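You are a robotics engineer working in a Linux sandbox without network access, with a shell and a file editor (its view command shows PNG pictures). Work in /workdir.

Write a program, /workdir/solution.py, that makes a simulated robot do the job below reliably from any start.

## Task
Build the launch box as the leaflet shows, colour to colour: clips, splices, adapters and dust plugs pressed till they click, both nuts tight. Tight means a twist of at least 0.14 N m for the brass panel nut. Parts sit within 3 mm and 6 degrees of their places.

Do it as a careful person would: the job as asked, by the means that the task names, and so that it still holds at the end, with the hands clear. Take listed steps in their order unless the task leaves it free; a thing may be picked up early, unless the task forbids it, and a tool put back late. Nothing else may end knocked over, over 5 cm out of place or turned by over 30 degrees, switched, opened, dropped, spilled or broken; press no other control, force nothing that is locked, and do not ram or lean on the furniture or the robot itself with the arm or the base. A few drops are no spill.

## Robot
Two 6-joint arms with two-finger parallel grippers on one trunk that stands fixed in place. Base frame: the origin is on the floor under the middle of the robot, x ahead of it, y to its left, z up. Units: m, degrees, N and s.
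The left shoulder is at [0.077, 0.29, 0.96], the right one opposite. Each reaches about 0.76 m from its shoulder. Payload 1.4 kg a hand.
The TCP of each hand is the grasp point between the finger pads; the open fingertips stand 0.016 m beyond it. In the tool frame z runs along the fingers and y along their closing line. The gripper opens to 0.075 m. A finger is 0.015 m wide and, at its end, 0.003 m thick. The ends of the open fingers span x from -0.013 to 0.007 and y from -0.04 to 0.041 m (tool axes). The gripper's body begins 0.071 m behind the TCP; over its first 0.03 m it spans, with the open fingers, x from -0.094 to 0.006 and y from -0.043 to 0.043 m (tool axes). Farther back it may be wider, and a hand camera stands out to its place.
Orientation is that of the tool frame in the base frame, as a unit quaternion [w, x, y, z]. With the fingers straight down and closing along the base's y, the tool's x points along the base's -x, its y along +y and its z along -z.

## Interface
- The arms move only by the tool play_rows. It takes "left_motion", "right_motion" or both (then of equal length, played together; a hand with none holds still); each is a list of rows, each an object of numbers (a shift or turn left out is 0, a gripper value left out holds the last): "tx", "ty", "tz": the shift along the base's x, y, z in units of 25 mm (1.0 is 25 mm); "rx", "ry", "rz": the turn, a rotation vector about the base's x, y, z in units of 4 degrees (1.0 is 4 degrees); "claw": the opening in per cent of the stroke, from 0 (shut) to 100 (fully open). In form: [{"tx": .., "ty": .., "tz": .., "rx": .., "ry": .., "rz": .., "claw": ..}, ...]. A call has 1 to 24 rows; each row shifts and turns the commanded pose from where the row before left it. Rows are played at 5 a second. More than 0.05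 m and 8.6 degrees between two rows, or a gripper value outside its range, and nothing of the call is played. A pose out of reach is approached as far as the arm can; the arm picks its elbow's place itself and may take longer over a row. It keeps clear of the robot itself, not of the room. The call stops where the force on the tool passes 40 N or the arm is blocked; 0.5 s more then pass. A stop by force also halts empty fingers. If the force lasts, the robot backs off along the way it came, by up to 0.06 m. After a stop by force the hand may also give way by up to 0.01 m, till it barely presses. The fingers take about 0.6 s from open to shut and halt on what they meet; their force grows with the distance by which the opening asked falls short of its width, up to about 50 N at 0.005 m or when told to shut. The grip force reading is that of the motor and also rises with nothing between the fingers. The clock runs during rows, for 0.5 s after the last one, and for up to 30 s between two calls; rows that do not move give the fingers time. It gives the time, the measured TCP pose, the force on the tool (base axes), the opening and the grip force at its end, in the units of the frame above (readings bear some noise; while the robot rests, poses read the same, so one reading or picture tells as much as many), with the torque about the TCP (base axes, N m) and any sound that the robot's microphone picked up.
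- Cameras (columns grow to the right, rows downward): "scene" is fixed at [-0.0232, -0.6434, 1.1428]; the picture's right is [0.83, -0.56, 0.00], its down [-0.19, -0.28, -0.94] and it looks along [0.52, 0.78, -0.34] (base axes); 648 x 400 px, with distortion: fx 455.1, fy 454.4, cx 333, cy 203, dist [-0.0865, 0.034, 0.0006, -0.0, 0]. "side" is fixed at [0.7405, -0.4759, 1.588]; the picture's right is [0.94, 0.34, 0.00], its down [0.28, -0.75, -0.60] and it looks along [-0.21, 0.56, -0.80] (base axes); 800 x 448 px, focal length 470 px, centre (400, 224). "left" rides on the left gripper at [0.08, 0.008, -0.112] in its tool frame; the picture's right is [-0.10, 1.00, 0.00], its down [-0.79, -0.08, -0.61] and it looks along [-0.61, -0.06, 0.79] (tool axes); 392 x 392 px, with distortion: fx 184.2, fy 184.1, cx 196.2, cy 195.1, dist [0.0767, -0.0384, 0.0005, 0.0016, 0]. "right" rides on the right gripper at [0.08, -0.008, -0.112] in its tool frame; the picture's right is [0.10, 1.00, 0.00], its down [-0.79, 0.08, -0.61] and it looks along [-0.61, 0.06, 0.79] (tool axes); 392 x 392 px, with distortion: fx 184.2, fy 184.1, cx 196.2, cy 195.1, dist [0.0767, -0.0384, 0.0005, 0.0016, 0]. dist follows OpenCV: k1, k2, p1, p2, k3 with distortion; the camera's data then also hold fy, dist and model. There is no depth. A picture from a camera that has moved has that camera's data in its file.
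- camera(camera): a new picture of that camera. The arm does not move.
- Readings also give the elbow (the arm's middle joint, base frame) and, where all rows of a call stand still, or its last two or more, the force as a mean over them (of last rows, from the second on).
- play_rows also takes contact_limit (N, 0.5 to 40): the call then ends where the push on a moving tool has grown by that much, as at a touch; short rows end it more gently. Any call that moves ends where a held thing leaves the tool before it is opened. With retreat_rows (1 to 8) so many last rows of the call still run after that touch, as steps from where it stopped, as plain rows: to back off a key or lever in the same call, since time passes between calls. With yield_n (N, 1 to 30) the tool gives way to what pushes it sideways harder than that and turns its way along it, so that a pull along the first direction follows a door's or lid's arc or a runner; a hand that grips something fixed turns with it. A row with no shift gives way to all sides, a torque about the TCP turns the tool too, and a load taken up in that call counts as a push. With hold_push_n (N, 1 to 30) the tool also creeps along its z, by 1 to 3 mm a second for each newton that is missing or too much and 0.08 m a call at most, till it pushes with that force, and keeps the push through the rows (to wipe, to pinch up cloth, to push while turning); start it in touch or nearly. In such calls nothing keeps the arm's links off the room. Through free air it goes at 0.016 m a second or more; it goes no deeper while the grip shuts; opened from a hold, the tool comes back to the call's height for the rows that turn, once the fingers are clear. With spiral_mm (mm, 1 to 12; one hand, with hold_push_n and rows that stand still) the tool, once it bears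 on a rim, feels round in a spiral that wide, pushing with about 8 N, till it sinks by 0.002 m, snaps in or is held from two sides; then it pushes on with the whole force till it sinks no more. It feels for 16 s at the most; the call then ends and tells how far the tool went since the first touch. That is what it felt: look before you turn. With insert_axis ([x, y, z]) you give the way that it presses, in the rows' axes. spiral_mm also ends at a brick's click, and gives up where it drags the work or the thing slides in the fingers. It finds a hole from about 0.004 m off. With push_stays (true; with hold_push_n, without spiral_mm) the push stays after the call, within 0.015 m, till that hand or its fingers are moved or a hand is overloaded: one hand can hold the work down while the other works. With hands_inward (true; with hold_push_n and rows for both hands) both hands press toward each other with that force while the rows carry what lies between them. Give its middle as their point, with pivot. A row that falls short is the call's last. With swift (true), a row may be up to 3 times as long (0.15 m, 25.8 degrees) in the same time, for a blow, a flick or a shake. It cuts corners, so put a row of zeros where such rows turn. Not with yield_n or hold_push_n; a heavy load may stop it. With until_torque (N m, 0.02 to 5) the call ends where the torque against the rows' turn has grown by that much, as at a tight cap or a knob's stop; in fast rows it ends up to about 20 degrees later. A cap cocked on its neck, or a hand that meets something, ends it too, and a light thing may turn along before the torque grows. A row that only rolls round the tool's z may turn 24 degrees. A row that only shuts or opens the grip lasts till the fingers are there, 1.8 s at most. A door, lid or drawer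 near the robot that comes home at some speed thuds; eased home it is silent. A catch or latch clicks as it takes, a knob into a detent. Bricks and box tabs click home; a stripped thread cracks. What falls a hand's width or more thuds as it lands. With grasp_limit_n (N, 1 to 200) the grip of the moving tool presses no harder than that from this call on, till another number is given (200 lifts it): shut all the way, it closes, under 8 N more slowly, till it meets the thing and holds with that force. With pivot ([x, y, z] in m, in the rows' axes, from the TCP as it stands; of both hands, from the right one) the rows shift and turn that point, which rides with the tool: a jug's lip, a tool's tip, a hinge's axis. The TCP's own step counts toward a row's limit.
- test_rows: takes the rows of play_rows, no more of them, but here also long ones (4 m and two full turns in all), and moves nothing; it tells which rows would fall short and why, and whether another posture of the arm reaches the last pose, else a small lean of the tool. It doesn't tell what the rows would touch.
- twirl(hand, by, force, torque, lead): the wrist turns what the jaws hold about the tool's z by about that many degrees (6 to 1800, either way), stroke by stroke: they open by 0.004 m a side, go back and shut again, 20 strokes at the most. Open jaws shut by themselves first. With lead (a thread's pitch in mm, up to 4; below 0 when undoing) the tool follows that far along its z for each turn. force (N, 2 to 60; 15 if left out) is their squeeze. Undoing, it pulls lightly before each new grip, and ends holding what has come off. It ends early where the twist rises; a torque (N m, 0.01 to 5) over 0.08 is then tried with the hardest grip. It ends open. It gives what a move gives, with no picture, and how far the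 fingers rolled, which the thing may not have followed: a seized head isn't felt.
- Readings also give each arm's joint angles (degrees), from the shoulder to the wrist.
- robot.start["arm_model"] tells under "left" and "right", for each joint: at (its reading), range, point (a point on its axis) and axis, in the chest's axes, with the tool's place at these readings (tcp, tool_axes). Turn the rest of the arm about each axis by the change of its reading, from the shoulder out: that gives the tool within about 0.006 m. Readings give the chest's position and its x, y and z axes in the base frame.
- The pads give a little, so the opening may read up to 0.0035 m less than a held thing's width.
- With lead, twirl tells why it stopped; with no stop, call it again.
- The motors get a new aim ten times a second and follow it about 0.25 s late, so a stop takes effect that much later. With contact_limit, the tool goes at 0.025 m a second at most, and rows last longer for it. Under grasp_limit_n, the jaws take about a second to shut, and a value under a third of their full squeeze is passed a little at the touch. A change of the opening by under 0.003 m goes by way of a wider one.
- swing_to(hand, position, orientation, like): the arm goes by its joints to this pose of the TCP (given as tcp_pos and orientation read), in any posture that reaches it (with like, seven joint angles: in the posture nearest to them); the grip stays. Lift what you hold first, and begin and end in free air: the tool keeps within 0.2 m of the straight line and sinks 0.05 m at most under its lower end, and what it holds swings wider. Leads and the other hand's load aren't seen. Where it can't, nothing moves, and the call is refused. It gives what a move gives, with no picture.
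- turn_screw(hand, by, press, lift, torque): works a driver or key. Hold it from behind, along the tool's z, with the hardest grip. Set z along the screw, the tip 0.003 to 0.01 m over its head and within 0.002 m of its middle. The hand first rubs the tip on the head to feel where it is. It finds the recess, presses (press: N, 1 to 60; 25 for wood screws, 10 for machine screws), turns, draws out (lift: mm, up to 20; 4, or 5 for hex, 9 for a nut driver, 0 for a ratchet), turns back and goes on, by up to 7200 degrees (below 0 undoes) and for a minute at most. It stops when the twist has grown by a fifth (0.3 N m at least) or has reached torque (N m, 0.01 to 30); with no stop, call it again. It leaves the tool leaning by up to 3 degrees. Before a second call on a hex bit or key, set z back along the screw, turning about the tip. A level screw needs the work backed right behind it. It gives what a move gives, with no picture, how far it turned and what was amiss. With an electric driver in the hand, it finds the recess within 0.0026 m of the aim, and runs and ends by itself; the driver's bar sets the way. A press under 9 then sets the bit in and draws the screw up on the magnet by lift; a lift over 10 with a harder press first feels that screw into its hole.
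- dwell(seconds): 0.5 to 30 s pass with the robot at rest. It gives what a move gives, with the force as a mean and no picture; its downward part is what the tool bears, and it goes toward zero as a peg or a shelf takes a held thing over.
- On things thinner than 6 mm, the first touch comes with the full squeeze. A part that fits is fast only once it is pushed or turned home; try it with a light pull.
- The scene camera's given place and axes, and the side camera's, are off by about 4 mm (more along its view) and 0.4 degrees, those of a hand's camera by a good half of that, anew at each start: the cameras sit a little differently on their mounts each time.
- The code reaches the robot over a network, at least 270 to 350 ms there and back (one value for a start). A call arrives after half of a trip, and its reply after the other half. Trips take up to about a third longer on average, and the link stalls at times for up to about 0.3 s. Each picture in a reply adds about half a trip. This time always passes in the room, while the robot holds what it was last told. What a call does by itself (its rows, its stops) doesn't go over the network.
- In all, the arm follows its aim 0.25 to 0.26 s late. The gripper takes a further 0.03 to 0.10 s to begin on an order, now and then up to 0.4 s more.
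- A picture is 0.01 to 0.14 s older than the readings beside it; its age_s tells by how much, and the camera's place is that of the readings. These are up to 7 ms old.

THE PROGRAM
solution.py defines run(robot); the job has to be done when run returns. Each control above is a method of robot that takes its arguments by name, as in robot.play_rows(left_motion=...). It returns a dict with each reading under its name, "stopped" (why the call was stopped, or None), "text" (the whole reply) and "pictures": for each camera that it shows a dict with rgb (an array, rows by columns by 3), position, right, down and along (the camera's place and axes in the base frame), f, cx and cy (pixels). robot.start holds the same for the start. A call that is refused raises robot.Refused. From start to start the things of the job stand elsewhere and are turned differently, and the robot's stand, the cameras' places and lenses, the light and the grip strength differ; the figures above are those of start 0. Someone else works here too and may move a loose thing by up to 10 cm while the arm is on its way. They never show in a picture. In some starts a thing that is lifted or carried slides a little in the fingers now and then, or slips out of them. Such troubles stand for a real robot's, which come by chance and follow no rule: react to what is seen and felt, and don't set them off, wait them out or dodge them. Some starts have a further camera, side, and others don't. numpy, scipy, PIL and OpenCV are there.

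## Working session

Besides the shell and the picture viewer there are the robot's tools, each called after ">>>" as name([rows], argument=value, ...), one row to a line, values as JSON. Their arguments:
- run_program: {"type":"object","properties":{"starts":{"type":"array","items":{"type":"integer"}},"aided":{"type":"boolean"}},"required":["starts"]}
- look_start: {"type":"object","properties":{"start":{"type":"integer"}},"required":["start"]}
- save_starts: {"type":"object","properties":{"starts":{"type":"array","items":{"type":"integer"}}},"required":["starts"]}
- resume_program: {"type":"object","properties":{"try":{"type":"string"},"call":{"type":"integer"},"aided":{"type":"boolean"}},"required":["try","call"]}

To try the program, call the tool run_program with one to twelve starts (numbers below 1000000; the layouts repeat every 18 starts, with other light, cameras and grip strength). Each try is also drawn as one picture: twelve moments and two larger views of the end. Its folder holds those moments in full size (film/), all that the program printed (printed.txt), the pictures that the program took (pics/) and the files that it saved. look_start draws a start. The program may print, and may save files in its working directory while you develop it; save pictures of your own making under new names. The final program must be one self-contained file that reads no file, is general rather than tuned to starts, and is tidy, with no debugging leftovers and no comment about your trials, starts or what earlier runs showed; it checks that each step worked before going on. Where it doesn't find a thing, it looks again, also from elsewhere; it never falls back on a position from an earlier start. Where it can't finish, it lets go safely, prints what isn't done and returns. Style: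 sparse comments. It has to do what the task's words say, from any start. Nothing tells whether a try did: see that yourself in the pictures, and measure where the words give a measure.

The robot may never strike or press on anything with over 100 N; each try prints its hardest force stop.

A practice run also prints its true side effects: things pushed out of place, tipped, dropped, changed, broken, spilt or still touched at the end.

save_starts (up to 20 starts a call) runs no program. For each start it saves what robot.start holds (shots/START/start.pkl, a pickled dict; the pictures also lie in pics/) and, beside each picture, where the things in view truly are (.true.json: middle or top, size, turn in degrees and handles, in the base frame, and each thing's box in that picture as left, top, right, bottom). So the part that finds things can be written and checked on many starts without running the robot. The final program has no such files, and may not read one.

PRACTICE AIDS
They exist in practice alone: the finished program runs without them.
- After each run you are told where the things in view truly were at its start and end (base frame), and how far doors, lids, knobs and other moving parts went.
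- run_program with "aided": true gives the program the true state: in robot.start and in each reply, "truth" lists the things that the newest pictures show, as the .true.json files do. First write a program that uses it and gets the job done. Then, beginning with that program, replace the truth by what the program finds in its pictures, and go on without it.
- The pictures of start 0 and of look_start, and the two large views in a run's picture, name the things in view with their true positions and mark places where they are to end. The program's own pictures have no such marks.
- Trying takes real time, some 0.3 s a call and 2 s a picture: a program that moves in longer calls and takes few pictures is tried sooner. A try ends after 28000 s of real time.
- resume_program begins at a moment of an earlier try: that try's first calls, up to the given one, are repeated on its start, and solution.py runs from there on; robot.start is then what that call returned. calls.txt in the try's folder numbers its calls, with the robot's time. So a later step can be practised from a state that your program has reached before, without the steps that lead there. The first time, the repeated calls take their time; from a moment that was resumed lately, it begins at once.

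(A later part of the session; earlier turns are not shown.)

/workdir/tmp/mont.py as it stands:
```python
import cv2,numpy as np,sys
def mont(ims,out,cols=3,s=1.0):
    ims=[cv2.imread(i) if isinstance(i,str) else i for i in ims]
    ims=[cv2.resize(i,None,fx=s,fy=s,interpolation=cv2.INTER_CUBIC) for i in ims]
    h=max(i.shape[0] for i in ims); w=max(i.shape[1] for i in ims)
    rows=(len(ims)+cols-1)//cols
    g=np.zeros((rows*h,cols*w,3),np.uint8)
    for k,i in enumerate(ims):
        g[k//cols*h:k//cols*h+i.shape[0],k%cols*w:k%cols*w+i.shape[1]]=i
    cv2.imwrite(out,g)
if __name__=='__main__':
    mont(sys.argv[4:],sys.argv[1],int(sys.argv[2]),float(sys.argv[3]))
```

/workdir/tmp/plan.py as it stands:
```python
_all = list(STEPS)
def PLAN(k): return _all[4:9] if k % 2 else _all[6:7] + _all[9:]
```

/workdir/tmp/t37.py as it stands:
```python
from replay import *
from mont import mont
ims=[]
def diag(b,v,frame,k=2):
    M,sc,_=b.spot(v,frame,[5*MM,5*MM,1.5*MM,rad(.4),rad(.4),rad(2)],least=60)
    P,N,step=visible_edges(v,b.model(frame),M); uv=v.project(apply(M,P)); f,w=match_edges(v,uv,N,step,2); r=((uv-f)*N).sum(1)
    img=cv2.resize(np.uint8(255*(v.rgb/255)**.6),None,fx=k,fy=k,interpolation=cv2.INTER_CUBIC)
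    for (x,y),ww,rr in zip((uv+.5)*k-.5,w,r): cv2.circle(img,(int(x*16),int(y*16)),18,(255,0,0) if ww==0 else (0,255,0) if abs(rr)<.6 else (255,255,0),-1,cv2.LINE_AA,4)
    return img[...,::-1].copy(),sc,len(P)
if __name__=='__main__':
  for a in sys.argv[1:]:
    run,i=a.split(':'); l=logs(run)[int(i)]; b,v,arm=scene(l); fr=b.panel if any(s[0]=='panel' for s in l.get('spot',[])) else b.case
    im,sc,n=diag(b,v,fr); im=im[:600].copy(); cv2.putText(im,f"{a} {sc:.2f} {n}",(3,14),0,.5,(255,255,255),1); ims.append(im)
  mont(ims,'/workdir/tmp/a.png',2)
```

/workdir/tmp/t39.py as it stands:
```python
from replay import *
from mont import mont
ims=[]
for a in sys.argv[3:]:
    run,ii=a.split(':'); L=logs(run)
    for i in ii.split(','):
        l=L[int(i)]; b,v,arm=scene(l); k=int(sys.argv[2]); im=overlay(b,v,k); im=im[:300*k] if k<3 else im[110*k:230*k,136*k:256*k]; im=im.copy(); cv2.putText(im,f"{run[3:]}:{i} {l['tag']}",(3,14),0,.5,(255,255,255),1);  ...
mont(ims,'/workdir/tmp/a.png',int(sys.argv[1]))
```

>>> run_program(starts=[0,1,4,6,7,9,10,11,13,14,16,17], aided=true)

```text
start 0: the program ran to its end; ended at 1562 s after 1061 calls; force stops 0; side effects: launch nut on the floor; picture: runs/027_start0/film.png
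truly, at the start (base frame, m): launch case middle [0.587, 0.083, 0.769], turned -80.0 degrees; yellow launch spool middle [0.39, 0.32, 0.753], turned 154.0 degrees; orange launch spool middle [0.405, 0.473, 0.753], turned -49.0 degrees; port panel middle [0.585, 0.349, 0.754], turned -135.0 degrees; hub clip middle [0.38, 0.238, 0.746], turned 68.0 degrees; hub clip middle [0.39, 0.155, 0.746], turned -101.0 degrees; mechanical splice middle [0.399, -0.186, 0.743], turned 56.0 degrees; mechanical splice middle [0.444, 0.084, 0.743], turned 27.0 degrees; brass panel nut middle [0.469, -0.077, 0.749], turned -30.0 degrees; brass panel nut middle [0.392, -0.131, 0.749], turned -114.0 degrees; blue panel adapter middle [0.708, -0.075, 0.753], turned 51.0 degrees; blue dust plug middle [0.393, 0.051, 0.75], turned -171.0 degrees; green panel adapter middle [0.471, 0.137, 0.753], turned 31.0 degrees; green dust plug middle [0.417, -0.323, 0.75], turned 64.0 degrees; beige panel adapter middle [0.7, 0.007, 0.753], turned 86.0 degrees; beige dust plug middle [0.655, -0.247, 0.75], turned 67.0 degrees
truly, at the end (base frame, m): launch case middle [0.415, 0.503, 0.769], turned -56.0 degrees; yellow launch spool middle [0.39, 0.32, 0.753], turned 154.0 degrees; orange launch spool middle [0.46, 0.243, 0.753], turned 94.0 degrees; port panel middle [0.414, 0.503, 0.804], turned -56.0 degrees; hub clip middle [0.38, 0.238, 0.746], turned 68.0 degrees; hub clip middle [0.39, 0.155, 0.746], turned -101.0 degrees; mechanical splice middle [0.405, 0.453, 0.76], turned 125.0 degrees; mechanical splice middle [0.365, 0.513, 0.76], turned 124.0 degrees; brass panel nut middle [-0.062, -0.044, 0.011], turned 87.0 degrees; brass panel nut middle [0.354, 0.569, 0.805], turned -50.0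 degrees; blue panel adapter middle [0.708, -0.075, 0.753], turned 51.0 degrees; blue dust plug middle [0.393, 0.051, 0.75], turned -171.0 degrees; green panel adapter middle [0.471, 0.137, 0.753], turned 31.0 degrees; green dust plug middle [0.417, -0.323, 0.75], turned 64.0 degrees; beige panel adapter middle [0.7, 0.007, 0.753], turned 86.0 degrees; beige dust plug middle [0.655, -0.247, 0.75], turned 67.0 degrees
troubles 1 last nut 2

start 1: the program ran to its end; ended at 1680 s after 1273 calls; force stops 0; side effects: none; picture: runs/027_start1/film.png
truly, at the start (base frame, m): launch case middle [0.562, 0.121, 0.769], turned 5.0 degrees; yellow launch spool middle [0.547, 0.462, 0.753], turned -111.0 degrees; orange launch spool middle [0.362, 0.275, 0.753], turned -56.0 degrees; port panel middle [0.527, 0.296, 0.754], turned -176.0 degrees; hub clip middle [0.428, 0.423, 0.746], turned 132.0 degrees; hub clip middle [0.41, -0.25, 0.746], turned 173.0 degrees; mechanical splice middle [0.339, -0.022, 0.743], turned -53.0 degrees; mechanical splice middle [0.369, -0.16, 0.743], turned 84.0 degrees; brass panel nut middle [0.406, 0.138, 0.749], turned 123.0 degrees; brass panel nut middle [0.668, -0.1, 0.749], turned -178.0 degrees; blue panel adapter middle [0.593, -0.229, 0.753], turned 48.0 degrees; blue dust plug middle [0.426, -0.163, 0.756], turned 89.0 degrees; green panel adapter middle [0.606, -0.058, 0.753], turned 171.0 degrees; green dust plug middle [0.32, -0.119, 0.75], turned 140.0 degrees; beige panel adapter middle [0.674, -0.019, 0.753], turned -133.0 degrees; beige dust plug middle [0.412, -0.292, 0.75], turned -34.0 degrees
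truly, at the end (base frame, m): launch case middle [0.382, 0.485, 0.769], turned 105.0 degrees; yellow launch spool middle [0.547, 0.462, 0.753], turned -111.0 degrees; orange launch spool middle [0.362, 0.275, 0.753], turned -56.0 degrees; port panel middle [0.381, 0.485, 0.804], turned 105.0 degrees; hub clip middle [0.39, 0.198, 0.746], turned -33.0 degrees; hub clip middle [0.41, -0.25, 0.746], turned 173.0 degrees; mechanical splice middle [0.426, 0.459, 0.76], turned -74.0 degrees; mechanical splice middle [0.407, 0.529, 0.76], turned -75.0 degrees; brass panel nut middle [0.418, 0.403, 0.802], turned -35.0 degrees; brass panel nut middle [0.373, 0.573, 0.802], turned 37.0 degrees; blue panel adapter middle [0.593, -0.229, 0.753], turned 48.0 degrees; blue dust plug middle [0.426, -0.163, 0.756], turned 89.0 degrees; green panel adapter middle [0.606, -0.058, 0.753], turned 171.0 degrees; green dust plug middle [0.32, -0.119, 0.75], turned 140.0 degrees; beige panel adapter middle [0.674, -0.019, 0.753], turned -133.0 degrees; beige dust plug middle [0.412, -0.292, 0.75], turned -34.0 degrees
troubles 0 last nut 2

start 4: the program ran to its end; ended at 1514 s after 1166 calls; force stops 0; side effects: none; picture: runs/027_start4/film.png
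truly, at the start (base frame, m): launch case middle [0.533, 0.164, 0.769], turned 64.0 degrees; yellow launch spool middle [0.41, 0.503, 0.753], turned -47.0 degrees; orange launch spool middle [0.388, 0.345, 0.753], turned -89.0 degrees; port panel middle [0.582, 0.413, 0.754], turned -159.0 degrees; hub clip middle [0.35, 0.426, 0.746], turned 37.0 degrees; hub clip middle [0.37, -0.058, 0.746], turned 74.0 degrees; mechanical splice middle [0.363, 0.256, 0.743], turned 145.0 degrees; mechanical splice middle [0.436, -0.042, 0.743], turned -73.0 degrees; brass panel nut middle [0.394, -0.005, 0.749], turned -80.0 degrees; brass panel nut middle [0.651, -0.174, 0.749], turned -45.0 degrees; blue panel adapter middle [0.431, -0.207, 0.753], turned -176.0 degrees; blue dust plug middle [0.345, 0.002, 0.75], turned 23.0 degrees; green panel adapter middle [0.439, -0.164, 0.753], turned -172.0 degrees; green dust plug middle [0.689, -0.179, 0.75], turned -97.0 degrees; beige panel adapter middle [0.503, -0.209, 0.753], turned 62.0 degrees; beige dust plug middle [0.55, -0.063, 0.757], turned 100.0 degrees
truly, at the end (base frame, m): launch case middle [0.412, 0.54, 0.769], turned -57.0 degrees; yellow launch spool middle [0.438, 0.276, 0.753], turned -37.0 degrees; orange launch spool middle [0.388, 0.345, 0.753], turned -89.0 degrees; port panel middle [0.412, 0.54, 0.804], turned -57.0 degrees; hub clip middle [0.35, 0.426, 0.746], turned 37.0 degrees; hub clip middle [0.37, -0.058, 0.746], turned 74.0 degrees; mechanical splice middle [0.363, 0.256, 0.743], turned 145.0 degrees; mechanical splice middle [0.436, -0.042, 0.743], turned -73.0 degrees; brass panel nut middle [0.394, -0.005, 0.749], turned -80.0 degrees; brass panel nut middle [0.651, -0.174, 0.749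], turned -45.0 degrees; blue panel adapter middle [0.35, 0.565, 0.794], turned -54.0 degrees; blue dust plug middle [0.434, 0.196, 0.75], turned 48.0 degrees; green panel adapter middle [0.37, 0.534, 0.794], turned -55.0 degrees; green dust plug middle [0.689, -0.179, 0.75], turned -97.0 degrees; beige panel adapter middle [0.389, 0.504, 0.794], turned -58.0 degrees; beige dust plug middle [0.55, -0.063, 0.757], turned 100.0 degrees
troubles 5 last blue dust plug

start 6: the program ran to its end; ended at 838 s after 608 calls; force stops 0; side effects: launch splice is still touched; picture: runs/027_start6/film.png
truly, at the start (base frame, m): launch case middle [0.545, 0.181, 0.769], turned -86.0 degrees; yellow launch spool middle [0.436, 0.499, 0.753], turned -42.0 degrees; orange launch spool middle [0.448, 0.339, 0.753], turned -12.0 degrees; port panel middle [0.61, 0.435, 0.754], turned 67.0 degrees; hub clip middle [0.685, 0.11, 0.746], turned -69.0 degrees; hub clip middle [0.417, 0.207, 0.746], turned 55.0 degrees; mechanical splice middle [0.694, 0.185, 0.743], turned -67.0 degrees; mechanical splice middle [0.446, -0.02, 0.756], turned 1.0 degrees; brass panel nut middle [0.487, -0.242, 0.749], turned 100.0 degrees; brass panel nut middle [0.407, -0.211, 0.749], turned 87.0 degrees; blue panel adapter middle [0.696, -0.118, 0.753], turned -169.0 degrees; blue dust plug middle [0.385, -0.119, 0.75], turned 8.0 degrees; green panel adapter middle [0.377, 0.266, 0.753], turned 35.0 degrees; green dust plug middle [0.618, -0.115, 0.75], turned -58.0 degrees; beige panel adapter middle [0.464, 0.024, 0.746], turned 17.0 degrees; beige dust plug middle [0.372, 0.211, 0.75], turned 62.0 degrees
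truly, at the end (base frame, m): launch case middle [0.423, 0.438, 0.769], turned 90.0 degrees; yellow launch spool middle [0.485, 0.606, 0.753], turned -93.0 degrees; orange launch spool middle [0.403, 0.594, 0.753], turned 45.0 degrees; port panel middle [0.61, 0.435, 0.754], turned 67.0 degrees; hub clip middle [0.685, 0.11, 0.746], turned -69.0 degrees; hub clip middle [0.417, 0.207, 0.746], turned 55.0 degrees; mechanical splice middle [0.459, 0.401, 0.76], turned -91.0 degrees; mechanical splice middle [0.468, 0.472, 0.863], turned 86.0 degrees; brass panel nut middle [0.407, -0.211, 0.749], turned 87.0 degrees; blue panel adapter middle [0.696, -0.118, 0.753], turned -169.0 degrees; blue dust plug middle [0.385, -0.119, 0.75], turned 8.0 degrees; green panel adapter middle [0.377, 0.266, 0.753], turned 35.0 degrees; green dust plug middle [0.618, -0.115, 0.75], turned -58.0 degrees; beige panel adapter middle [0.464, 0.024, 0.746], turned 17.0 degrees; beige dust plug middle [0.372, 0.211, 0.75], turned 62.0 degrees; teal panel adapter middle [0.646, -0.004, 0.753], turned -44.0 degrees
troubles 16 last splice 2

start 7: the program ran to its end; ended at 1634 s after 1167 calls; force stops 0; side effects: none; picture: runs/027_start7/film.png
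truly, at the start (base frame, m): launch case middle [0.502, 0.205, 0.769], turned -89.0 degrees; yellow launch spool middle [0.43, 0.647, 0.753], turned -122.0 degrees; orange launch spool middle [0.361, 0.471, 0.753], turned -97.0 degrees; port panel middle [0.551, 0.442, 0.754], turned -5.0 degrees; hub clip middle [0.363, 0.256, 0.746], turned 40.0 degrees; hub clip middle [0.664, 0.217, 0.746], turned 31.0 degrees; mechanical splice middle [0.665, 0.222, 0.756], turned 119.0 degrees; mechanical splice middle [0.596, -0.039, 0.743], turned 151.0 degrees; brass panel nut middle [0.4, -0.072, 0.749], turned -35.0 degrees; brass panel nut middle [0.407, -0.172, 0.749], turned -106.0 degrees; blue panel adapter middle [0.369, -0.024, 0.753], turned -95.0 degrees; blue dust plug middle [0.684, 0.073, 0.75], turned 165.0 degrees; green panel adapter middle [0.368, 0.065, 0.753], turned -82.0 degrees; green dust plug middle [0.507, 0.057, 0.75], turned 160.0 degrees; beige panel adapter middle [0.613, -0.105, 0.753], turned 135.0 degrees; beige dust plug middle [0.61, 0.331, 0.75], turned -160.0 degrees
truly, at the end (base frame, m): launch case middle [0.502, 0.209, 0.769], turned -90.0 degrees; yellow launch spool middle [0.43, 0.647, 0.753], turned -122.0 degrees; orange launch spool middle [0.361, 0.471, 0.753], turned -97.0 degrees; port panel middle [0.502, 0.209, 0.804], turned -90.0 degrees; hub clip middle [0.363, 0.256, 0.746], turned 40.0 degrees; hub clip middle [0.659, 0.217, 0.746], turned 33.0 degrees; mechanical splice middle [0.466, 0.245, 0.76], turned 89.0 degrees; mechanical splice middle [0.466, 0.173, 0.76], turned 90.0 degrees; brass panel nut middle [0.4, -0.072, 0.749], turned -35.0 degrees; brass panel nut middle [0.487, 0.297, 0.802], turned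 94.0 degrees; blue panel adapter middle [0.369, -0.024, 0.753], turned -95.0 degrees; blue dust plug middle [0.684, 0.073, 0.75], turned 165.0 degrees; green panel adapter middle [0.368, 0.065, 0.753], turned -82.0 degrees; green dust plug middle [0.507, 0.057, 0.75], turned 160.0 degrees; beige panel adapter middle [0.613, -0.105, 0.753], turned 135.0 degrees; beige dust plug middle [0.61, 0.331, 0.75], turned -160.0 degrees
troubles 4 last nut 2

start 9: the program ran to its end; ended at 464 s after 348 calls; force stops 0; side effects: none; picture: runs/027_start9/film.png
truly, at the start (base frame, m): launch case middle [0.552, 0.169, 0.769], turned -91.0 degrees; yellow launch spool middle [0.514, 0.467, 0.753], turned -14.0 degrees; orange launch spool middle [0.414, 0.471, 0.753], turned -16.0 degrees; port panel middle [0.742, 0.482, 0.754], turned -91.0 degrees; hub clip middle [0.639, 0.336, 0.746], turned 86.0 degrees; hub clip middle [0.701, 0.243, 0.746], turned 23.0 degrees; mechanical splice middle [0.697, 0.271, 0.743], turned -36.0 degrees; mechanical splice middle [0.451, 0.23, 0.743], turned -103.0 degrees; brass panel nut middle [0.415, -0.066, 0.749], turned -17.0 degrees; brass panel nut middle [0.468, 0.005, 0.749], turned -102.0 degrees; blue panel adapter middle [0.398, -0.017, 0.753], turned 25.0 degrees; blue dust plug middle [0.658, 0.128, 0.75], turned -91.0 degrees; green panel adapter middle [0.397, -0.18, 0.753], turned -52.0 degrees; green dust plug middle [0.731, -0.085, 0.75], turned -109.0 degrees; beige panel adapter middle [0.671, -0.117, 0.753], turned -170.0 degrees; beige dust plug middle [0.727, 0.005, 0.75], turned 53.0 degrees
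truly, at the end (base frame, m): launch case middle [0.496, 0.3, 0.769], turned -76.0 degrees; yellow launch spool middle [0.514, 0.467, 0.753], turned -14.0 degrees; orange launch spool middle [0.414, 0.471, 0.753], turned -16.0 degrees; port panel middle [0.742, 0.482, 0.754], turned -91.0 degrees; hub clip middle [0.639, 0.336, 0.746], turned 86.0 degrees; hub clip middle [0.701, 0.243, 0.746], turned 23.0 degrees; mechanical splice middle [0.697, 0.271, 0.743], turned -36.0 degrees; mechanical splice middle [0.395, 0.556, 0.744], turned -141.0 degrees; brass panel nut middle [0.415, -0.066, 0.749], turned -17.0 degrees; brass panel nut middle [0.468, 0.005, 0.749], turned -102.0 degrees; blue panel adapter middle [0.398, -0.017, 0.753], turned 25.0 degrees; blue dust plug middle [0.658, 0.128, 0.75], turned -91.0 degrees; green panel adapter middle [0.397, -0.18, 0.753], turned -52.0 degrees; green dust plug middle [0.731, -0.085, 0.75], turned -109.0 degrees; beige panel adapter middle [0.671, -0.117, 0.753], turned -170.0 degrees; beige dust plug middle [0.727, 0.005, 0.75], turned 53.0 degrees
troubles 8 last panel

start 10: the program ran to its end; ended at 505 s after 382 calls; force stops 0; side effects: none; picture: runs/027_start10/film.png
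truly, at the start (base frame, m): launch case middle [0.493, 0.204, 0.769], turned 91.0 degrees; yellow launch spool middle [0.43, 0.589, 0.753], turned 175.0 degrees; orange launch spool middle [0.374, 0.364, 0.753], turned -128.0 degrees; port panel middle [0.558, 0.411, 0.754], turned -3.0 degrees; hub clip middle [0.305, 0.307, 0.746], turned -1.0 degrees; hub clip middle [0.376, 0.221, 0.746], turned -62.0 degrees; mechanical splice middle [0.434, -0.064, 0.743], turned 128.0 degrees; mechanical splice middle [0.603, 0.212, 0.743], turned 140.0 degrees; brass panel nut middle [0.331, 0.059, 0.749], turned 21.0 degrees; brass panel nut middle [0.358, 0.274, 0.749], turned 28.0 degrees; blue panel adapter middle [0.628, -0.012, 0.753], turned 164.0 degrees; blue dust plug middle [0.501, -0.018, 0.757], turned -85.0 degrees; green panel adapter middle [0.528, -0.21, 0.753], turned -180.0 degrees; green dust plug middle [0.53, -0.139, 0.75], turned -104.0 degrees; beige panel adapter middle [0.597, 0.067, 0.753], turned -168.0 degrees; beige dust plug middle [0.459, -0.149, 0.75], turned -142.0 degrees
truly, at the end (base frame, m): launch case middle [0.498, 0.216, 0.769], turned -94.0 degrees; yellow launch spool middle [0.43, 0.589, 0.753], turned 175.0 degrees; orange launch spool middle [0.374, 0.364, 0.753], turned -128.0 degrees; port panel middle [0.558, 0.411, 0.754], turned -3.0 degrees; hub clip middle [0.305, 0.307, 0.746], turned -1.0 degrees; hub clip middle [0.376, 0.221, 0.746], turned -62.0 degrees; mechanical splice middle [0.434, -0.064, 0.743], turned 128.0 degrees; mechanical splice middle [0.603, 0.212, 0.743], turned 140.0 degrees; brass panel nut middle [0.331, 0.059, 0.749], turned 21.0 degrees; brass panel nut middle [0.358, 0.274, 0.749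], turned 28.0 degrees; blue panel adapter middle [0.628, -0.012, 0.753], turned 164.0 degrees; blue dust plug middle [0.501, -0.018, 0.757], turned -85.0 degrees; green panel adapter middle [0.528, -0.21, 0.753], turned -180.0 degrees; green dust plug middle [0.53, -0.139, 0.75], turned -104.0 degrees; beige panel adapter middle [0.597, 0.067, 0.753], turned -168.0 degrees; beige dust plug middle [0.459, -0.149, 0.75], turned -142.0 degrees
troubles 8 last splice 1

start 11: the program ran to its end; ended at 1483 s after 1034 calls; force stops 0; side effects: none; picture: runs/027_start11/film.png
truly, at the start (base frame, m): launch case middle [0.555, 0.11, 0.769], turned -90.0 degrees; yellow launch spool middle [0.445, 0.325, 0.753], turned 44.0 degrees; orange launch spool middle [0.458, 0.443, 0.753], turned -75.0 degrees; port panel middle [0.604, 0.369, 0.754], turned 92.0 degrees; hub clip middle [0.451, -0.103, 0.746], turned -180.0 degrees; hub clip middle [0.71, 0.063, 0.746], turned -91.0 degrees; mechanical splice middle [0.416, 0.238, 0.743], turned 2.0 degrees; mechanical splice middle [0.445, 0.103, 0.743], turned 133.0 degrees; brass panel nut middle [0.4, 0.14, 0.749], turned -2.0 degrees; brass panel nut middle [0.478, -0.251, 0.749], turned -60.0 degrees; blue panel adapter middle [0.682, -0.08, 0.753], turned 31.0 degrees; blue dust plug middle [0.368, -0.166, 0.75], turned 40.0 degrees; green panel adapter middle [0.689, 0.115, 0.753], turned 119.0 degrees; green dust plug middle [0.699, -0.124, 0.75], turned -5.0 degrees; beige panel adapter middle [0.467, -0.193, 0.753], turned -19.0 degrees; beige dust plug middle [0.434, -0.042, 0.75], turned 4.0 degrees
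truly, at the end (base frame, m): launch case middle [0.432, 0.491, 0.769], turned -89.0 degrees; yellow launch spool middle [0.445, 0.325, 0.753], turned 44.0 degrees; orange launch spool middle [0.49, 0.264, 0.753], turned 108.0 degrees; port panel middle [0.432, 0.49, 0.804], turned -89.0 degrees; hub clip middle [0.451, -0.103, 0.746], turned -180.0 degrees; hub clip middle [0.71, 0.063, 0.746], turned -91.0 degrees; mechanical splice middle [0.396, 0.526, 0.76], turned 93.0 degrees; mechanical splice middle [0.397, 0.454, 0.76], turned -87.0 degrees; brass panel nut middle [0.417, 0.579, 0.802], turned 144.0 degrees; brass panel nut middle [0.42, 0.403, 0.804], turned 77.0 degrees; blue panel adapter middle [0.682, -0.08, 0.753], turned 31.0 degrees; blue dust plug middle [0.368, -0.166, 0.75], turned 40.0 degrees; green panel adapter middle [0.689, 0.115, 0.753], turned 119.0 degrees; green dust plug middle [0.699, -0.124, 0.75], turned -5.0 degrees; beige panel adapter middle [0.467, -0.193, 0.753], turned -19.0 degrees; beige dust plug middle [0.434, -0.042, 0.75], turned 4.0 degrees
troubles 1 last nut 2

start 13: the program ran to its end; ended at 1506 s after 1144 calls; force stops 0; side effects: launch plug green is still touched; picture: runs/027_start13/film.png
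truly, at the start (base frame, m): launch case middle [0.571, 0.042, 0.769], turned 69.0 degrees; yellow launch spool middle [0.411, 0.316, 0.753], turned 31.0 degrees; orange launch spool middle [0.355, 0.145, 0.753], turned -29.0 degrees; port panel middle [0.616, 0.367, 0.754], turned 119.0 degrees; hub clip middle [0.434, -0.064, 0.746], turned -174.0 degrees; hub clip middle [0.339, 0.247, 0.746], turned 76.0 degrees; mechanical splice middle [0.533, -0.112, 0.743], turned 48.0 degrees; mechanical splice middle [0.642, -0.18, 0.743], turned -44.0 degrees; brass panel nut middle [0.335, -0.173, 0.749], turned 19.0 degrees; brass panel nut middle [0.433, -0.121, 0.749], turned -175.0 degrees; blue panel adapter middle [0.515, -0.157, 0.759], turned 92.0 degrees; blue dust plug middle [0.47, -0.361, 0.75], turned 147.0 degrees; green panel adapter middle [0.375, -0.344, 0.753], turned -73.0 degrees; green dust plug middle [0.347, -0.21, 0.75], turned -105.0 degrees; beige panel adapter middle [0.645, -0.244, 0.753], turned -149.0 degrees; beige dust plug middle [0.381, -0.172, 0.75], turned 114.0 degrees
truly, at the end (base frame, m): launch case middle [0.397, 0.477, 0.769], turned 89.0 degrees; yellow launch spool middle [0.411, 0.316, 0.753], turned 31.0 degrees; orange launch spool middle [0.355, 0.145, 0.753], turned -29.0 degrees; port panel middle [0.396, 0.477, 0.804], turned 89.0 degrees; hub clip middle [0.434, -0.064, 0.746], turned -174.0 degrees; hub clip middle [0.339, 0.247, 0.746], turned 76.0 degrees; mechanical splice middle [0.533, -0.112, 0.743], turned 48.0 degrees; mechanical splice middle [0.642, -0.18, 0.743], turned -44.0 degrees; brass panel nut middle [0.335, -0.173, 0.749], turned 19.0 degrees; brass panel nut middle [0.433, -0.121, 0.749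], turned -175.0 degrees; blue panel adapter middle [0.433, 0.422, 0.794], turned -90.0 degrees; blue dust plug middle [0.433, 0.422, 0.81], turned -89.0 degrees; green panel adapter middle [0.433, 0.458, 0.794], turned 92.0 degrees; green dust plug middle [0.347, -0.21, 0.788], turned -105.0 degrees; beige panel adapter middle [0.434, 0.494, 0.794], turned 87.0 degrees; beige dust plug middle [0.381, -0.172, 0.75], turned 114.0 degrees
troubles 5 last green dust plug

start 14: the program ran to its end; ended at 552 s after 396 calls; force stops 0; side effects: none; picture: runs/027_start14/film.png
truly, at the start (base frame, m): launch case middle [0.549, 0.152, 0.769], turned -90.0 degrees; yellow launch spool middle [0.429, 0.45, 0.753], turned -3.0 degrees; orange launch spool middle [0.371, 0.336, 0.753], turned -88.0 degrees; port panel middle [0.595, 0.452, 0.754], turned -52.0 degrees; hub clip middle [0.425, 0.219, 0.746], turned 79.0 degrees; hub clip middle [0.343, 0.076, 0.746], turned 23.0 degrees; mechanical splice middle [0.52, -0.018, 0.749], turned -98.0 degrees; mechanical splice middle [0.688, 0.028, 0.743], turned 44.0 degrees; brass panel nut middle [0.439, -0.047, 0.749], turned 94.0 degrees; brass panel nut middle [0.474, -0.16, 0.749], turned 66.0 degrees; blue panel adapter middle [0.438, 0.007, 0.753], turned 15.0 degrees; blue dust plug middle [0.374, 0.029, 0.75], turned 95.0 degrees; green panel adapter middle [0.396, -0.039, 0.753], turned 93.0 degrees; green dust plug middle [0.708, 0.202, 0.75], turned -10.0 degrees; beige panel adapter middle [0.42, -0.103, 0.753], turned 125.0 degrees; beige dust plug middle [0.639, 0.017, 0.75], turned 51.0 degrees
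truly, at the end (base frame, m): launch case middle [0.408, 0.275, 0.784], turned -134.0 degrees; yellow launch spool middle [0.463, 0.372, 0.753], turned 8.0 degrees; orange launch spool middle [0.352, 0.356, 0.753], turned -75.0 degrees; port panel middle [0.595, 0.452, 0.754], turned -52.0 degrees; hub clip middle [0.382, 0.53, 0.746], turned -77.0 degrees; hub clip middle [0.343, 0.076, 0.746], turned 23.0 degrees; mechanical splice middle [0.52, -0.018, 0.749], turned -98.0 degrees; mechanical splice middle [0.708, 0.04, 0.744], turned 39.0 degrees; brass panel nut middle [0.439, -0.047, 0.749], turned 94.0 degrees; brass panel nut middle [0.474, -0.16, 0.749], turned 66.0 degrees; blue panel adapter middle [0.438, 0.007, 0.753], turned 15.0 degrees; blue dust plug middle [0.374, 0.029, 0.75], turned 95.0 degrees; green panel adapter middle [0.396, -0.039, 0.753], turned 93.0 degrees; green dust plug middle [0.708, 0.202, 0.75], turned -10.0 degrees; beige panel adapter middle [0.42, -0.103, 0.753], turned 125.0 degrees; beige dust plug middle [0.649, 0.029, 0.746], turned -127.0 degrees
troubles 8 last splice 1

start 16: the program ran to its end; ended at 1524 s after 1178 calls; force stops 0; side effects: launch plug blue is still touched; picture: runs/027_start16/film.png
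truly, at the start (base frame, m): launch case middle [0.631, 0.035, 0.769], turned -78.0 degrees; yellow launch spool middle [0.436, 0.131, 0.753], turned 2.0 degrees; orange launch spool middle [0.419, 0.431, 0.753], turned -77.0 degrees; port panel middle [0.615, 0.263, 0.754], turned -171.0 degrees; hub clip middle [0.381, 0.228, 0.746], turned -62.0 degrees; hub clip middle [0.464, 0.066, 0.746], turned -34.0 degrees; mechanical splice middle [0.511, 0.125, 0.743], turned 129.0 degrees; mechanical splice middle [0.635, -0.173, 0.743], turned 109.0 degrees; brass panel nut middle [0.73, -0.178, 0.749], turned 74.0 degrees; brass panel nut middle [0.487, -0.025, 0.749], turned -9.0 degrees; blue panel adapter middle [0.432, -0.078, 0.753], turned 59.0 degrees; blue dust plug middle [0.58, -0.323, 0.75], turned 77.0 degrees; green panel adapter middle [0.414, -0.146, 0.753], turned 40.0 degrees; green dust plug middle [0.414, 0.071, 0.75], turned 79.0 degrees; beige panel adapter middle [0.547, -0.346, 0.753], turned 67.0 degrees; beige dust plug middle [0.374, -0.223, 0.75], turned -96.0 degrees
truly, at the end (base frame, m): launch case middle [0.451, 0.488, 0.769], turned -79.0 degrees; yellow launch spool middle [0.436, 0.131, 0.753], turned 2.0 degrees; orange launch spool middle [0.446, 0.289, 0.753], turned -58.0 degrees; port panel middle [0.45, 0.488, 0.804], turned -79.0 degrees; hub clip middle [0.381, 0.228, 0.746], turned -62.0 degrees; hub clip middle [0.464, 0.066, 0.746], turned -34.0 degrees; mechanical splice middle [0.511, 0.125, 0.743], turned 129.0 degrees; mechanical splice middle [0.635, -0.173, 0.743], turned 109.0 degrees; brass panel nut middle [0.73, -0.178, 0.749], turned 74.0 degrees; brass panel nut middle [0.487, -0.025, 0.749], turned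 -9.0 degrees; blue panel adapter middle [0.403, 0.534, 0.794], turned 98.0 degrees; blue dust plug middle [0.403, 0.532, 0.852], turned 102.0 degrees; green panel adapter middle [0.41, 0.499, 0.794], turned -78.0 degrees; green dust plug middle [0.414, 0.071, 0.75], turned 79.0 degrees; beige panel adapter middle [0.417, 0.463, 0.794], turned 96.0 degrees; beige dust plug middle [0.374, -0.223, 0.75], turned -96.0 degrees
troubles 8 last blue dust plug

start 17: the program ran to its end; ended at 1678 s after 1130 calls; force stops 0; side effects: none; picture: runs/027_start17/film.png
truly, at the start (base frame, m): launch case middle [0.515, -0.039, 0.769], turned -90.0 degrees; yellow launch spool middle [0.36, 0.109, 0.753], turned -115.0 degrees; orange launch spool middle [0.386, -0.017, 0.753], turned 63.0 degrees; port panel middle [0.515, 0.288, 0.754], turned 45.0 degrees; hub clip middle [0.318, -0.006, 0.746], turned 97.0 degrees; hub clip middle [0.485, 0.125, 0.746], turned -111.0 degrees; mechanical splice middle [0.623, -0.039, 0.743], turned -35.0 degrees; mechanical splice middle [0.411, -0.326, 0.743], turned -47.0 degrees; brass panel nut middle [0.628, -0.188, 0.749], turned -143.0 degrees; brass panel nut middle [0.636, -0.248, 0.749], turned -84.0 degrees; blue panel adapter middle [0.492, -0.332, 0.759], turned 86.0 degrees; blue dust plug middle [0.389, -0.171, 0.75], turned 43.0 degrees; green panel adapter middle [0.492, -0.282, 0.759], turned 165.0 degrees; green dust plug middle [0.578, -0.377, 0.75], turned 69.0 degrees; beige panel adapter middle [0.425, -0.176, 0.753], turned 11.0 degrees; beige dust plug middle [0.371, -0.414, 0.75], turned -82.0 degrees
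truly, at the end (base frame, m): launch case middle [0.44, 0.417, 0.769], turned -65.0 degrees; yellow launch spool middle [0.36, 0.109, 0.753], turned -115.0 degrees; orange launch spool middle [0.386, -0.017, 0.753], turned 63.0 degrees; port panel middle [0.44, 0.417, 0.804], turned -65.0 degrees; hub clip middle [0.318, -0.006, 0.746], turned 97.0 degrees; hub clip middle [0.485, 0.125, 0.746], turned -111.0 degrees; mechanical splice middle [0.423, 0.369, 0.76], turned -64.0 degrees; mechanical splice middle [0.393, 0.435, 0.76], turned 114.0 degrees; brass panel nut middle [0.391, 0.491, 0.802], turned 94.0 degrees; brass panel nut middle [0.465, 0.331, 0.802], turned 85.0 degrees; blue panel adapter middle [0.492, -0.332, 0.759], turned 86.0 degrees; blue dust plug middle [0.389, -0.171, 0.75], turned 43.0 degrees; green panel adapter middle [0.492, -0.282, 0.759], turned 165.0 degrees; green dust plug middle [0.578, -0.377, 0.75], turned 69.0 degrees; beige panel adapter middle [0.425, -0.176, 0.753], turned 11.0 degrees; beige dust plug middle [0.371, -0.414, 0.75], turned -82.0 degrees
troubles 0 last nut 2
```

```bash
cd /workdir
for s in 0 1 4 6 7 9 10 11 13 14 16 17; do echo "== $s: $(tail -1 runs/027_start$s/trace.txt)"; grep "Trying\|Giving\|weak\|  ! \|Error" runs/027_start$s/trace.txt | grep -v "heard: snap" | sed 's/  ! [0-9]* //; s/weak \([a-z]*\) .*/weak \1/' | cut -c1-130 | uniq -c; done
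```

```text
== 0: END t 1562 calls 1061 cpu 42 pics 188
      2             weak case
      1 play_rows stopped in row 7 (left hand): the torque grew by the amount asked; the commanded pose is now the measured one []
      2             weak case
      1 play_rows stopped in row 4 (left hand): the torque grew by the amount asked; the commanded pose is now the measured one []
      1 play_rows stopped in row 9 (left hand): the torque grew by the amount asked; the commanded pose is now the measured one []
      1             weak case
      1 play_rows stopped in row 6 (left hand): the torque grew by the amount asked; the commanded pose is now the measured one []
      2             weak case
      2 play_rows stopped in row 5 (left hand): the torque grew by the amount asked; the commanded pose is now the measured one []
      1 play_rows None ['heard: thud']
      1 Trying again: no loose nut of that colour is to be seen.
== 1: END t 1680 calls 1273 cpu 37 pics 128
      1 play_rows stopped in row 11 (left hand): the torque grew by the amount asked; the commanded pose is now the measured one []
      1 play_rows stopped in row 4 (left hand): the torque grew by the amount asked; the commanded pose is now the measured one []
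      6             weak case
      1 play_rows stopped in row 15 (left hand): the held thing left the tool; the commanded pose is now the measured one []
      1 play_rows stopped in row 4 (left hand): the torque grew by the amount asked; the commanded pose is now the measured one []
== 4: END t 1514 calls 1166 cpu 43 pics 171
      1 Trying again: the case has slipped out.
      1 play_rows stopped in row 1 (left hand): the held thing left the tool; the commanded pose is now the measured one []
      1 Trying again: the left arm stopped: stopped in row 1 (left hand): the held thing left the tool; the commanded pose is now the meas
      2             weak case
      1 Trying again: the adapter is not where it was.
      2 Trying again: the plug has moved in the fingers.
== 6: END t 837 calls 608 cpu 35 pics 109
      1 play_rows stopped in row 1 (left hand): the held thing left the tool; the commanded pose is now the measured one []
      1 Trying again: the left arm stopped: stopped in row 1 (left hand): the held thing left the tool; the commanded pose is now the meas
      1 Trying again: the splice does not go in.
      5 Trying again: no way to move the splice.
      1 Giving up: no way to move the splice.
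      7 Trying again: no way to move the splice.
      1 Giving up: no way to move the splice.
== 7: END t 1633 calls 1167 cpu 51 pics 208
      1 Trying again: the fingers have missed the splice.
      1 play_rows stopped in row 17 (left hand): the held thing left the tool; the commanded pose is now the measured one []
      1 Trying again: the left arm stopped: stopped in row 17 (left hand): the held thing left the tool; the commanded pose is now the mea
      1 Trying again: the splice is not where it was.
      1 Trying again: the nut is not where it was.
      1 play_rows stopped in row 12 (left hand): the torque grew by the amount asked; the commanded pose is now the measured one []
      1 play_rows stopped in row 3 (left hand): the torque grew by the amount asked; the commanded pose is now the measured one []
== 9: END t 464 calls 348 cpu 18 pics 64
      7 Trying again: no way to move the panel.
      1 Giving up: no way to move the panel.
== 10: END t 505 calls 382 cpu 25 pics 77
      7 Trying again: the splice is not where it was.
      1 Giving up: the splice is not where it was.
== 11: END t 1483 calls 1034 cpu 32 pics 137
      1 Trying again: the nut has moved in the fingers.
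      1 play_rows stopped in row 5 (left hand): the torque grew by the amount asked; the commanded pose is now the measured one []
      1 play_rows stopped in row 4 (left hand): the torque grew by the amount asked; the commanded pose is now the measured one []
      1 play_rows stopped in row 5 (left hand): the torque grew by the amount asked; the commanded pose is now the measured one []
      1 play_rows stopped in row 4 (left hand): the torque grew by the amount asked; the commanded pose is now the measured one []
      1 play_rows stopped in row 5 (left hand): the torque grew by the amount asked; the commanded pose is now the measured one []
== 13: END t 1506 calls 1144 cpu 41 pics 172
      2 Trying again: the adapter has moved in the fingers.
      1 Trying again: the plug is not where it was.
      2 Trying again: the plug has moved in the fingers.
== 14: END t 552 calls 396 cpu 23 pics 93
      1 Trying again: the fingers have missed the splice.
      1 Trying again: the splice is not where it was.
      1 Trying again: the fingers have missed the splice.
      1 Trying again: no way to move the splice.
      3 Trying again: the splice is not where it was.
      1 Giving up: the splice is not where it was.
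== 16: END t 1524 calls 1178 cpu 41 pics 169
      1 Trying again: the seat of the adapter is out of reach.
      1 Trying again: the adapter has moved in the fingers.
      4 Trying again: the plug has moved in the fingers.
      1 Trying again: the fingers have missed the plug.
      1 Trying again: the plug has moved in the fingers.
== 17: END t 1678 calls 1130 cpu 35 pics 151
      1             weak case
      1 play_rows stopped in row 12 (left hand): the torque grew by the amount asked; the commanded pose is now the measured one []
      1 play_rows stopped in row 3 (left hand): the torque grew by the amount asked; the commanded pose is now the measured one []
      1 play_rows stopped in row 9 (left hand): the torque grew by the amount asked; the commanded pose is now the measured one []
      2 play_rows stopped in row 5 (left hand): the torque grew by the amount asked; the commanded pose is now the measured one []
      1 play_rows stopped in row 9 (left hand): the torque grew by the amount asked; the commanded pose is now the measured one []
      1 play_rows stopped in row 5 (left hand): the torque grew by the amount asked; the commanded pose is now the measured one []
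```

```bash
cd /workdir && for s in 4 13 16; do echo == $s; grep "touch\| fit \|snap" runs/027_start$s/trace.txt | sed 's/^ *//; s/play_rows None//' | cut -c1-135; done
```

```text
== 4
693 #531  fit panel
touch 1 aim [0. 0.] at [3.84 0.32] out [-0.01 -1.  ] rot [-0.19  0.03  0.22] sunk 8.7 F [-0.6  0.7  2.4] J6 -92
836 #645  fit blue adapter
touch 1 aim [0. 0.] at [ 0.33 -0.01] out [-0.1  -0.99] rot [-0.14 -0.07 -0.54] sunk 4.9 F [-1.5 -1.7  1.9] J6 -78
! 682  ['heard: snap']
983 #757  fit green adapter
touch 1 aim [0. 0.] at [-1.35 -1.75] out [-0.04 -1.  ] rot [-0.78  0.23  0.27] sunk -1.5 F [-2.7 -2.6  4.2] J6 -81
touch 2 aim [0. 0.] at [-0.72 -2.47] out [-0.02 -1.  ] rot [-0.81  0.35  1.04] sunk -0.5 F [-2.9 -3.1  4.6] J6 -82
touch 3 aim [0. 0.] at [-0.25  0.43] out [-0.03 -1.  ] rot [-0.1   0.4   0.66] sunk 4.8 F [-1.1 -2.4  2.1] J6 -82
! 829  ['heard: snap']
1213 #946  fit beige adapter
touch 1 aim [0. 0.] at [ 1.01 -0.72] out [-0.  1.] rot [-0.39 -0.45  0.33] sunk 7.8 F [2.3 0.  0.6] J6 84
! 961  ['heard: snap']
1313 #1009  fit teal adapter
touch 1 aim [0. 0.] at [ 0.48 -0.57] out [-0.15  0.99] rot [-0.17 -0.13  0.02] sunk 5.9 F [-2.7 -2.6  1.2] J6 76
! 1018  ['heard: snap']
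1368 #1049  fit blue dust plug
1476 #1140  fit blue dust plug
== 13
380 #281  fit panel
touch 1 aim [0. 0.] at [1.96 0.89] out [-0.5  -0.86] rot [-0.84  0.12  0.21] sunk 0.5 F [-6.2 -3.5  3.6] J6 -56
touch 2 aim [0. 0.] at [0.71 1.53] out [-0.51 -0.86] rot [-0.03  0.08  0.14] sunk 8.4 F [-4.6 -2.9  0.1] J6 -56
513 #384  fit blue adapter
touch 1 aim [0. 0.] at [-0.39  2.25] out [0.33 0.94] rot [ 0.47  0.38 -0.22] sunk -0.4 F [-4.4  0.   5.3] J6 100
touch 2 aim [0. 0.] at [-0.01 -0.5 ] out [0.34 0.94] rot [-0.69  0.21 -0.11] sunk 8.4 F [-3.  -0.4  0.7] J6 100
! 413  ['heard: snap']
645 #481  fit green adapter
touch 1 aim [0. 0.] at [ 0.58 -0.38] out [-0.37 -0.93] rot [-0.08  0.09 -0.76] sunk 5.8 F [-1.3  0.1  0.3] J6 -65
! 496  ['heard: snap']
785 #583  fit beige adapter
touch 1 aim [0. 0.] at [ 1.21 -1.78] out [-0.53 -0.85] rot [0.29 0.02 0.27] sunk -0.6 F [-5.2 -2.1  3. ] J6 -55
touch 2 aim [0. 0.] at [ 3.23 -0.35] out [-0.54 -0.84] rot [-0.1  -0.34 -0.64] sunk -1.4 F [-5.3 -2.8  4.2] J6 -55
touch 3 aim [0. 0.] at [ 1.55 -4.07] out [-0.55 -0.84] rot [ 0.74  0.24 -0.93] sunk -1.4 F [-0.4  0.3  6.4] J6 -54
touch 4 aim [0. 0.] at [0.31 0.52] out [-0.52 -0.86] rot [-0.18 -0.33  1.56] sunk 6.1 F [-0.4 -1.2  1.7] J6 -56
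! 648  ['heard: snap']
971 #731  fit teal adapter
1046 #787  fit teal adapter
1101 #824  fit teal adapter
touch 1 aim [0. 0.] at [-0.38 -0.22] out [-0.48 -0.88] rot [-0.9  -0.44  0.41] sunk -0.6 F [-3.6 -3.1  3.6] J6 -59
touch 2 aim [0.25 0.02] at [-0.49  1.36] out [-0.48 -0.88] rot [-0.61 -0.29  0.61] sunk -0.3 F [ 0.2 -0.2  2.9] J6 -59
touch 3 aim [0.25 0.02] at [-0.75  0.59] out [-0.5  -0.87] rot [-0.88 -0.56 -0.78] sunk -0.2 F [-5.2 -4.6  4.1] J6 -58
touch 4 aim [0.5  0.04] at [ 0.18 -0.73] out [-0.48 -0.87] rot [-0.87 -0.03 -0.21] sunk 4.3 F [-2.6 -0.8  1.6] J6 -58
! 880  ['heard: snap']
1291 #967  fit blue dust plug
1361 #1024  fit blue dust plug
1448 #1102  fit blue dust plug
touch 1 aim [0. 0.] at [0.91 0.3 ] out [0.33 0.95] rot [ 0.13 -0.18  0.35] sunk 5.8 F [-2.5 -0.4  1.4] J6 100
! 1124  ['heard: snap']
== 16
441 #344  fit panel
touch 1 aim [0. 0.] at [3.11 1.49] out [-0.23 -0.97] rot [ 0.18  0.15 -0.02] sunk 7.8 F [-1.6  0.1  1.7] J6 -79
504 #396  fit blue adapter
565 #445  fit blue adapter
touch 1 aim [0. 0.] at [0.94 0.67] out [-0.43 -0.9 ] rot [ 0.52 -0.14 -0.51] sunk 5.6 F [-1.1 -1.8  1.3] J6 -61
! 465  ['heard: snap']
704 #549  fit green adapter
touch 1 aim [0. 0.] at [0.64 0.43] out [-0.3  -0.95] rot [ 0.39 -0.18  0.31] sunk 7.7 F [-0.3 -0.5 -0.4] J6 -69
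! 567  ['heard: snap']
842 #647  fit beige adapter
touch 1 aim [0. 0.] at [0.24 0.37] out [-0.32 -0.95] rot [-0.16  0.2  -0.43] sunk 3.5 F [ 0.3 -0.2  2.2] J6 -67
! 675  ['heard: snap']
914 #704  fit teal adapter
999 #778  fit teal adapter
touch 1 aim [0. 0.] at [1.09 0.54] out [0.11 0.99] rot [-0.31 -0.24  0.49] sunk 5.5 F [-2.3 -0.8  3.2] J6 87
! 795  ['heard: snap']
1124 #868  fit blue dust plug
1191 #918  fit blue dust plug
1268 #980  fit blue dust plug
1342 #1037  fit blue dust plug
1504 #1164  fit blue dust plug
```

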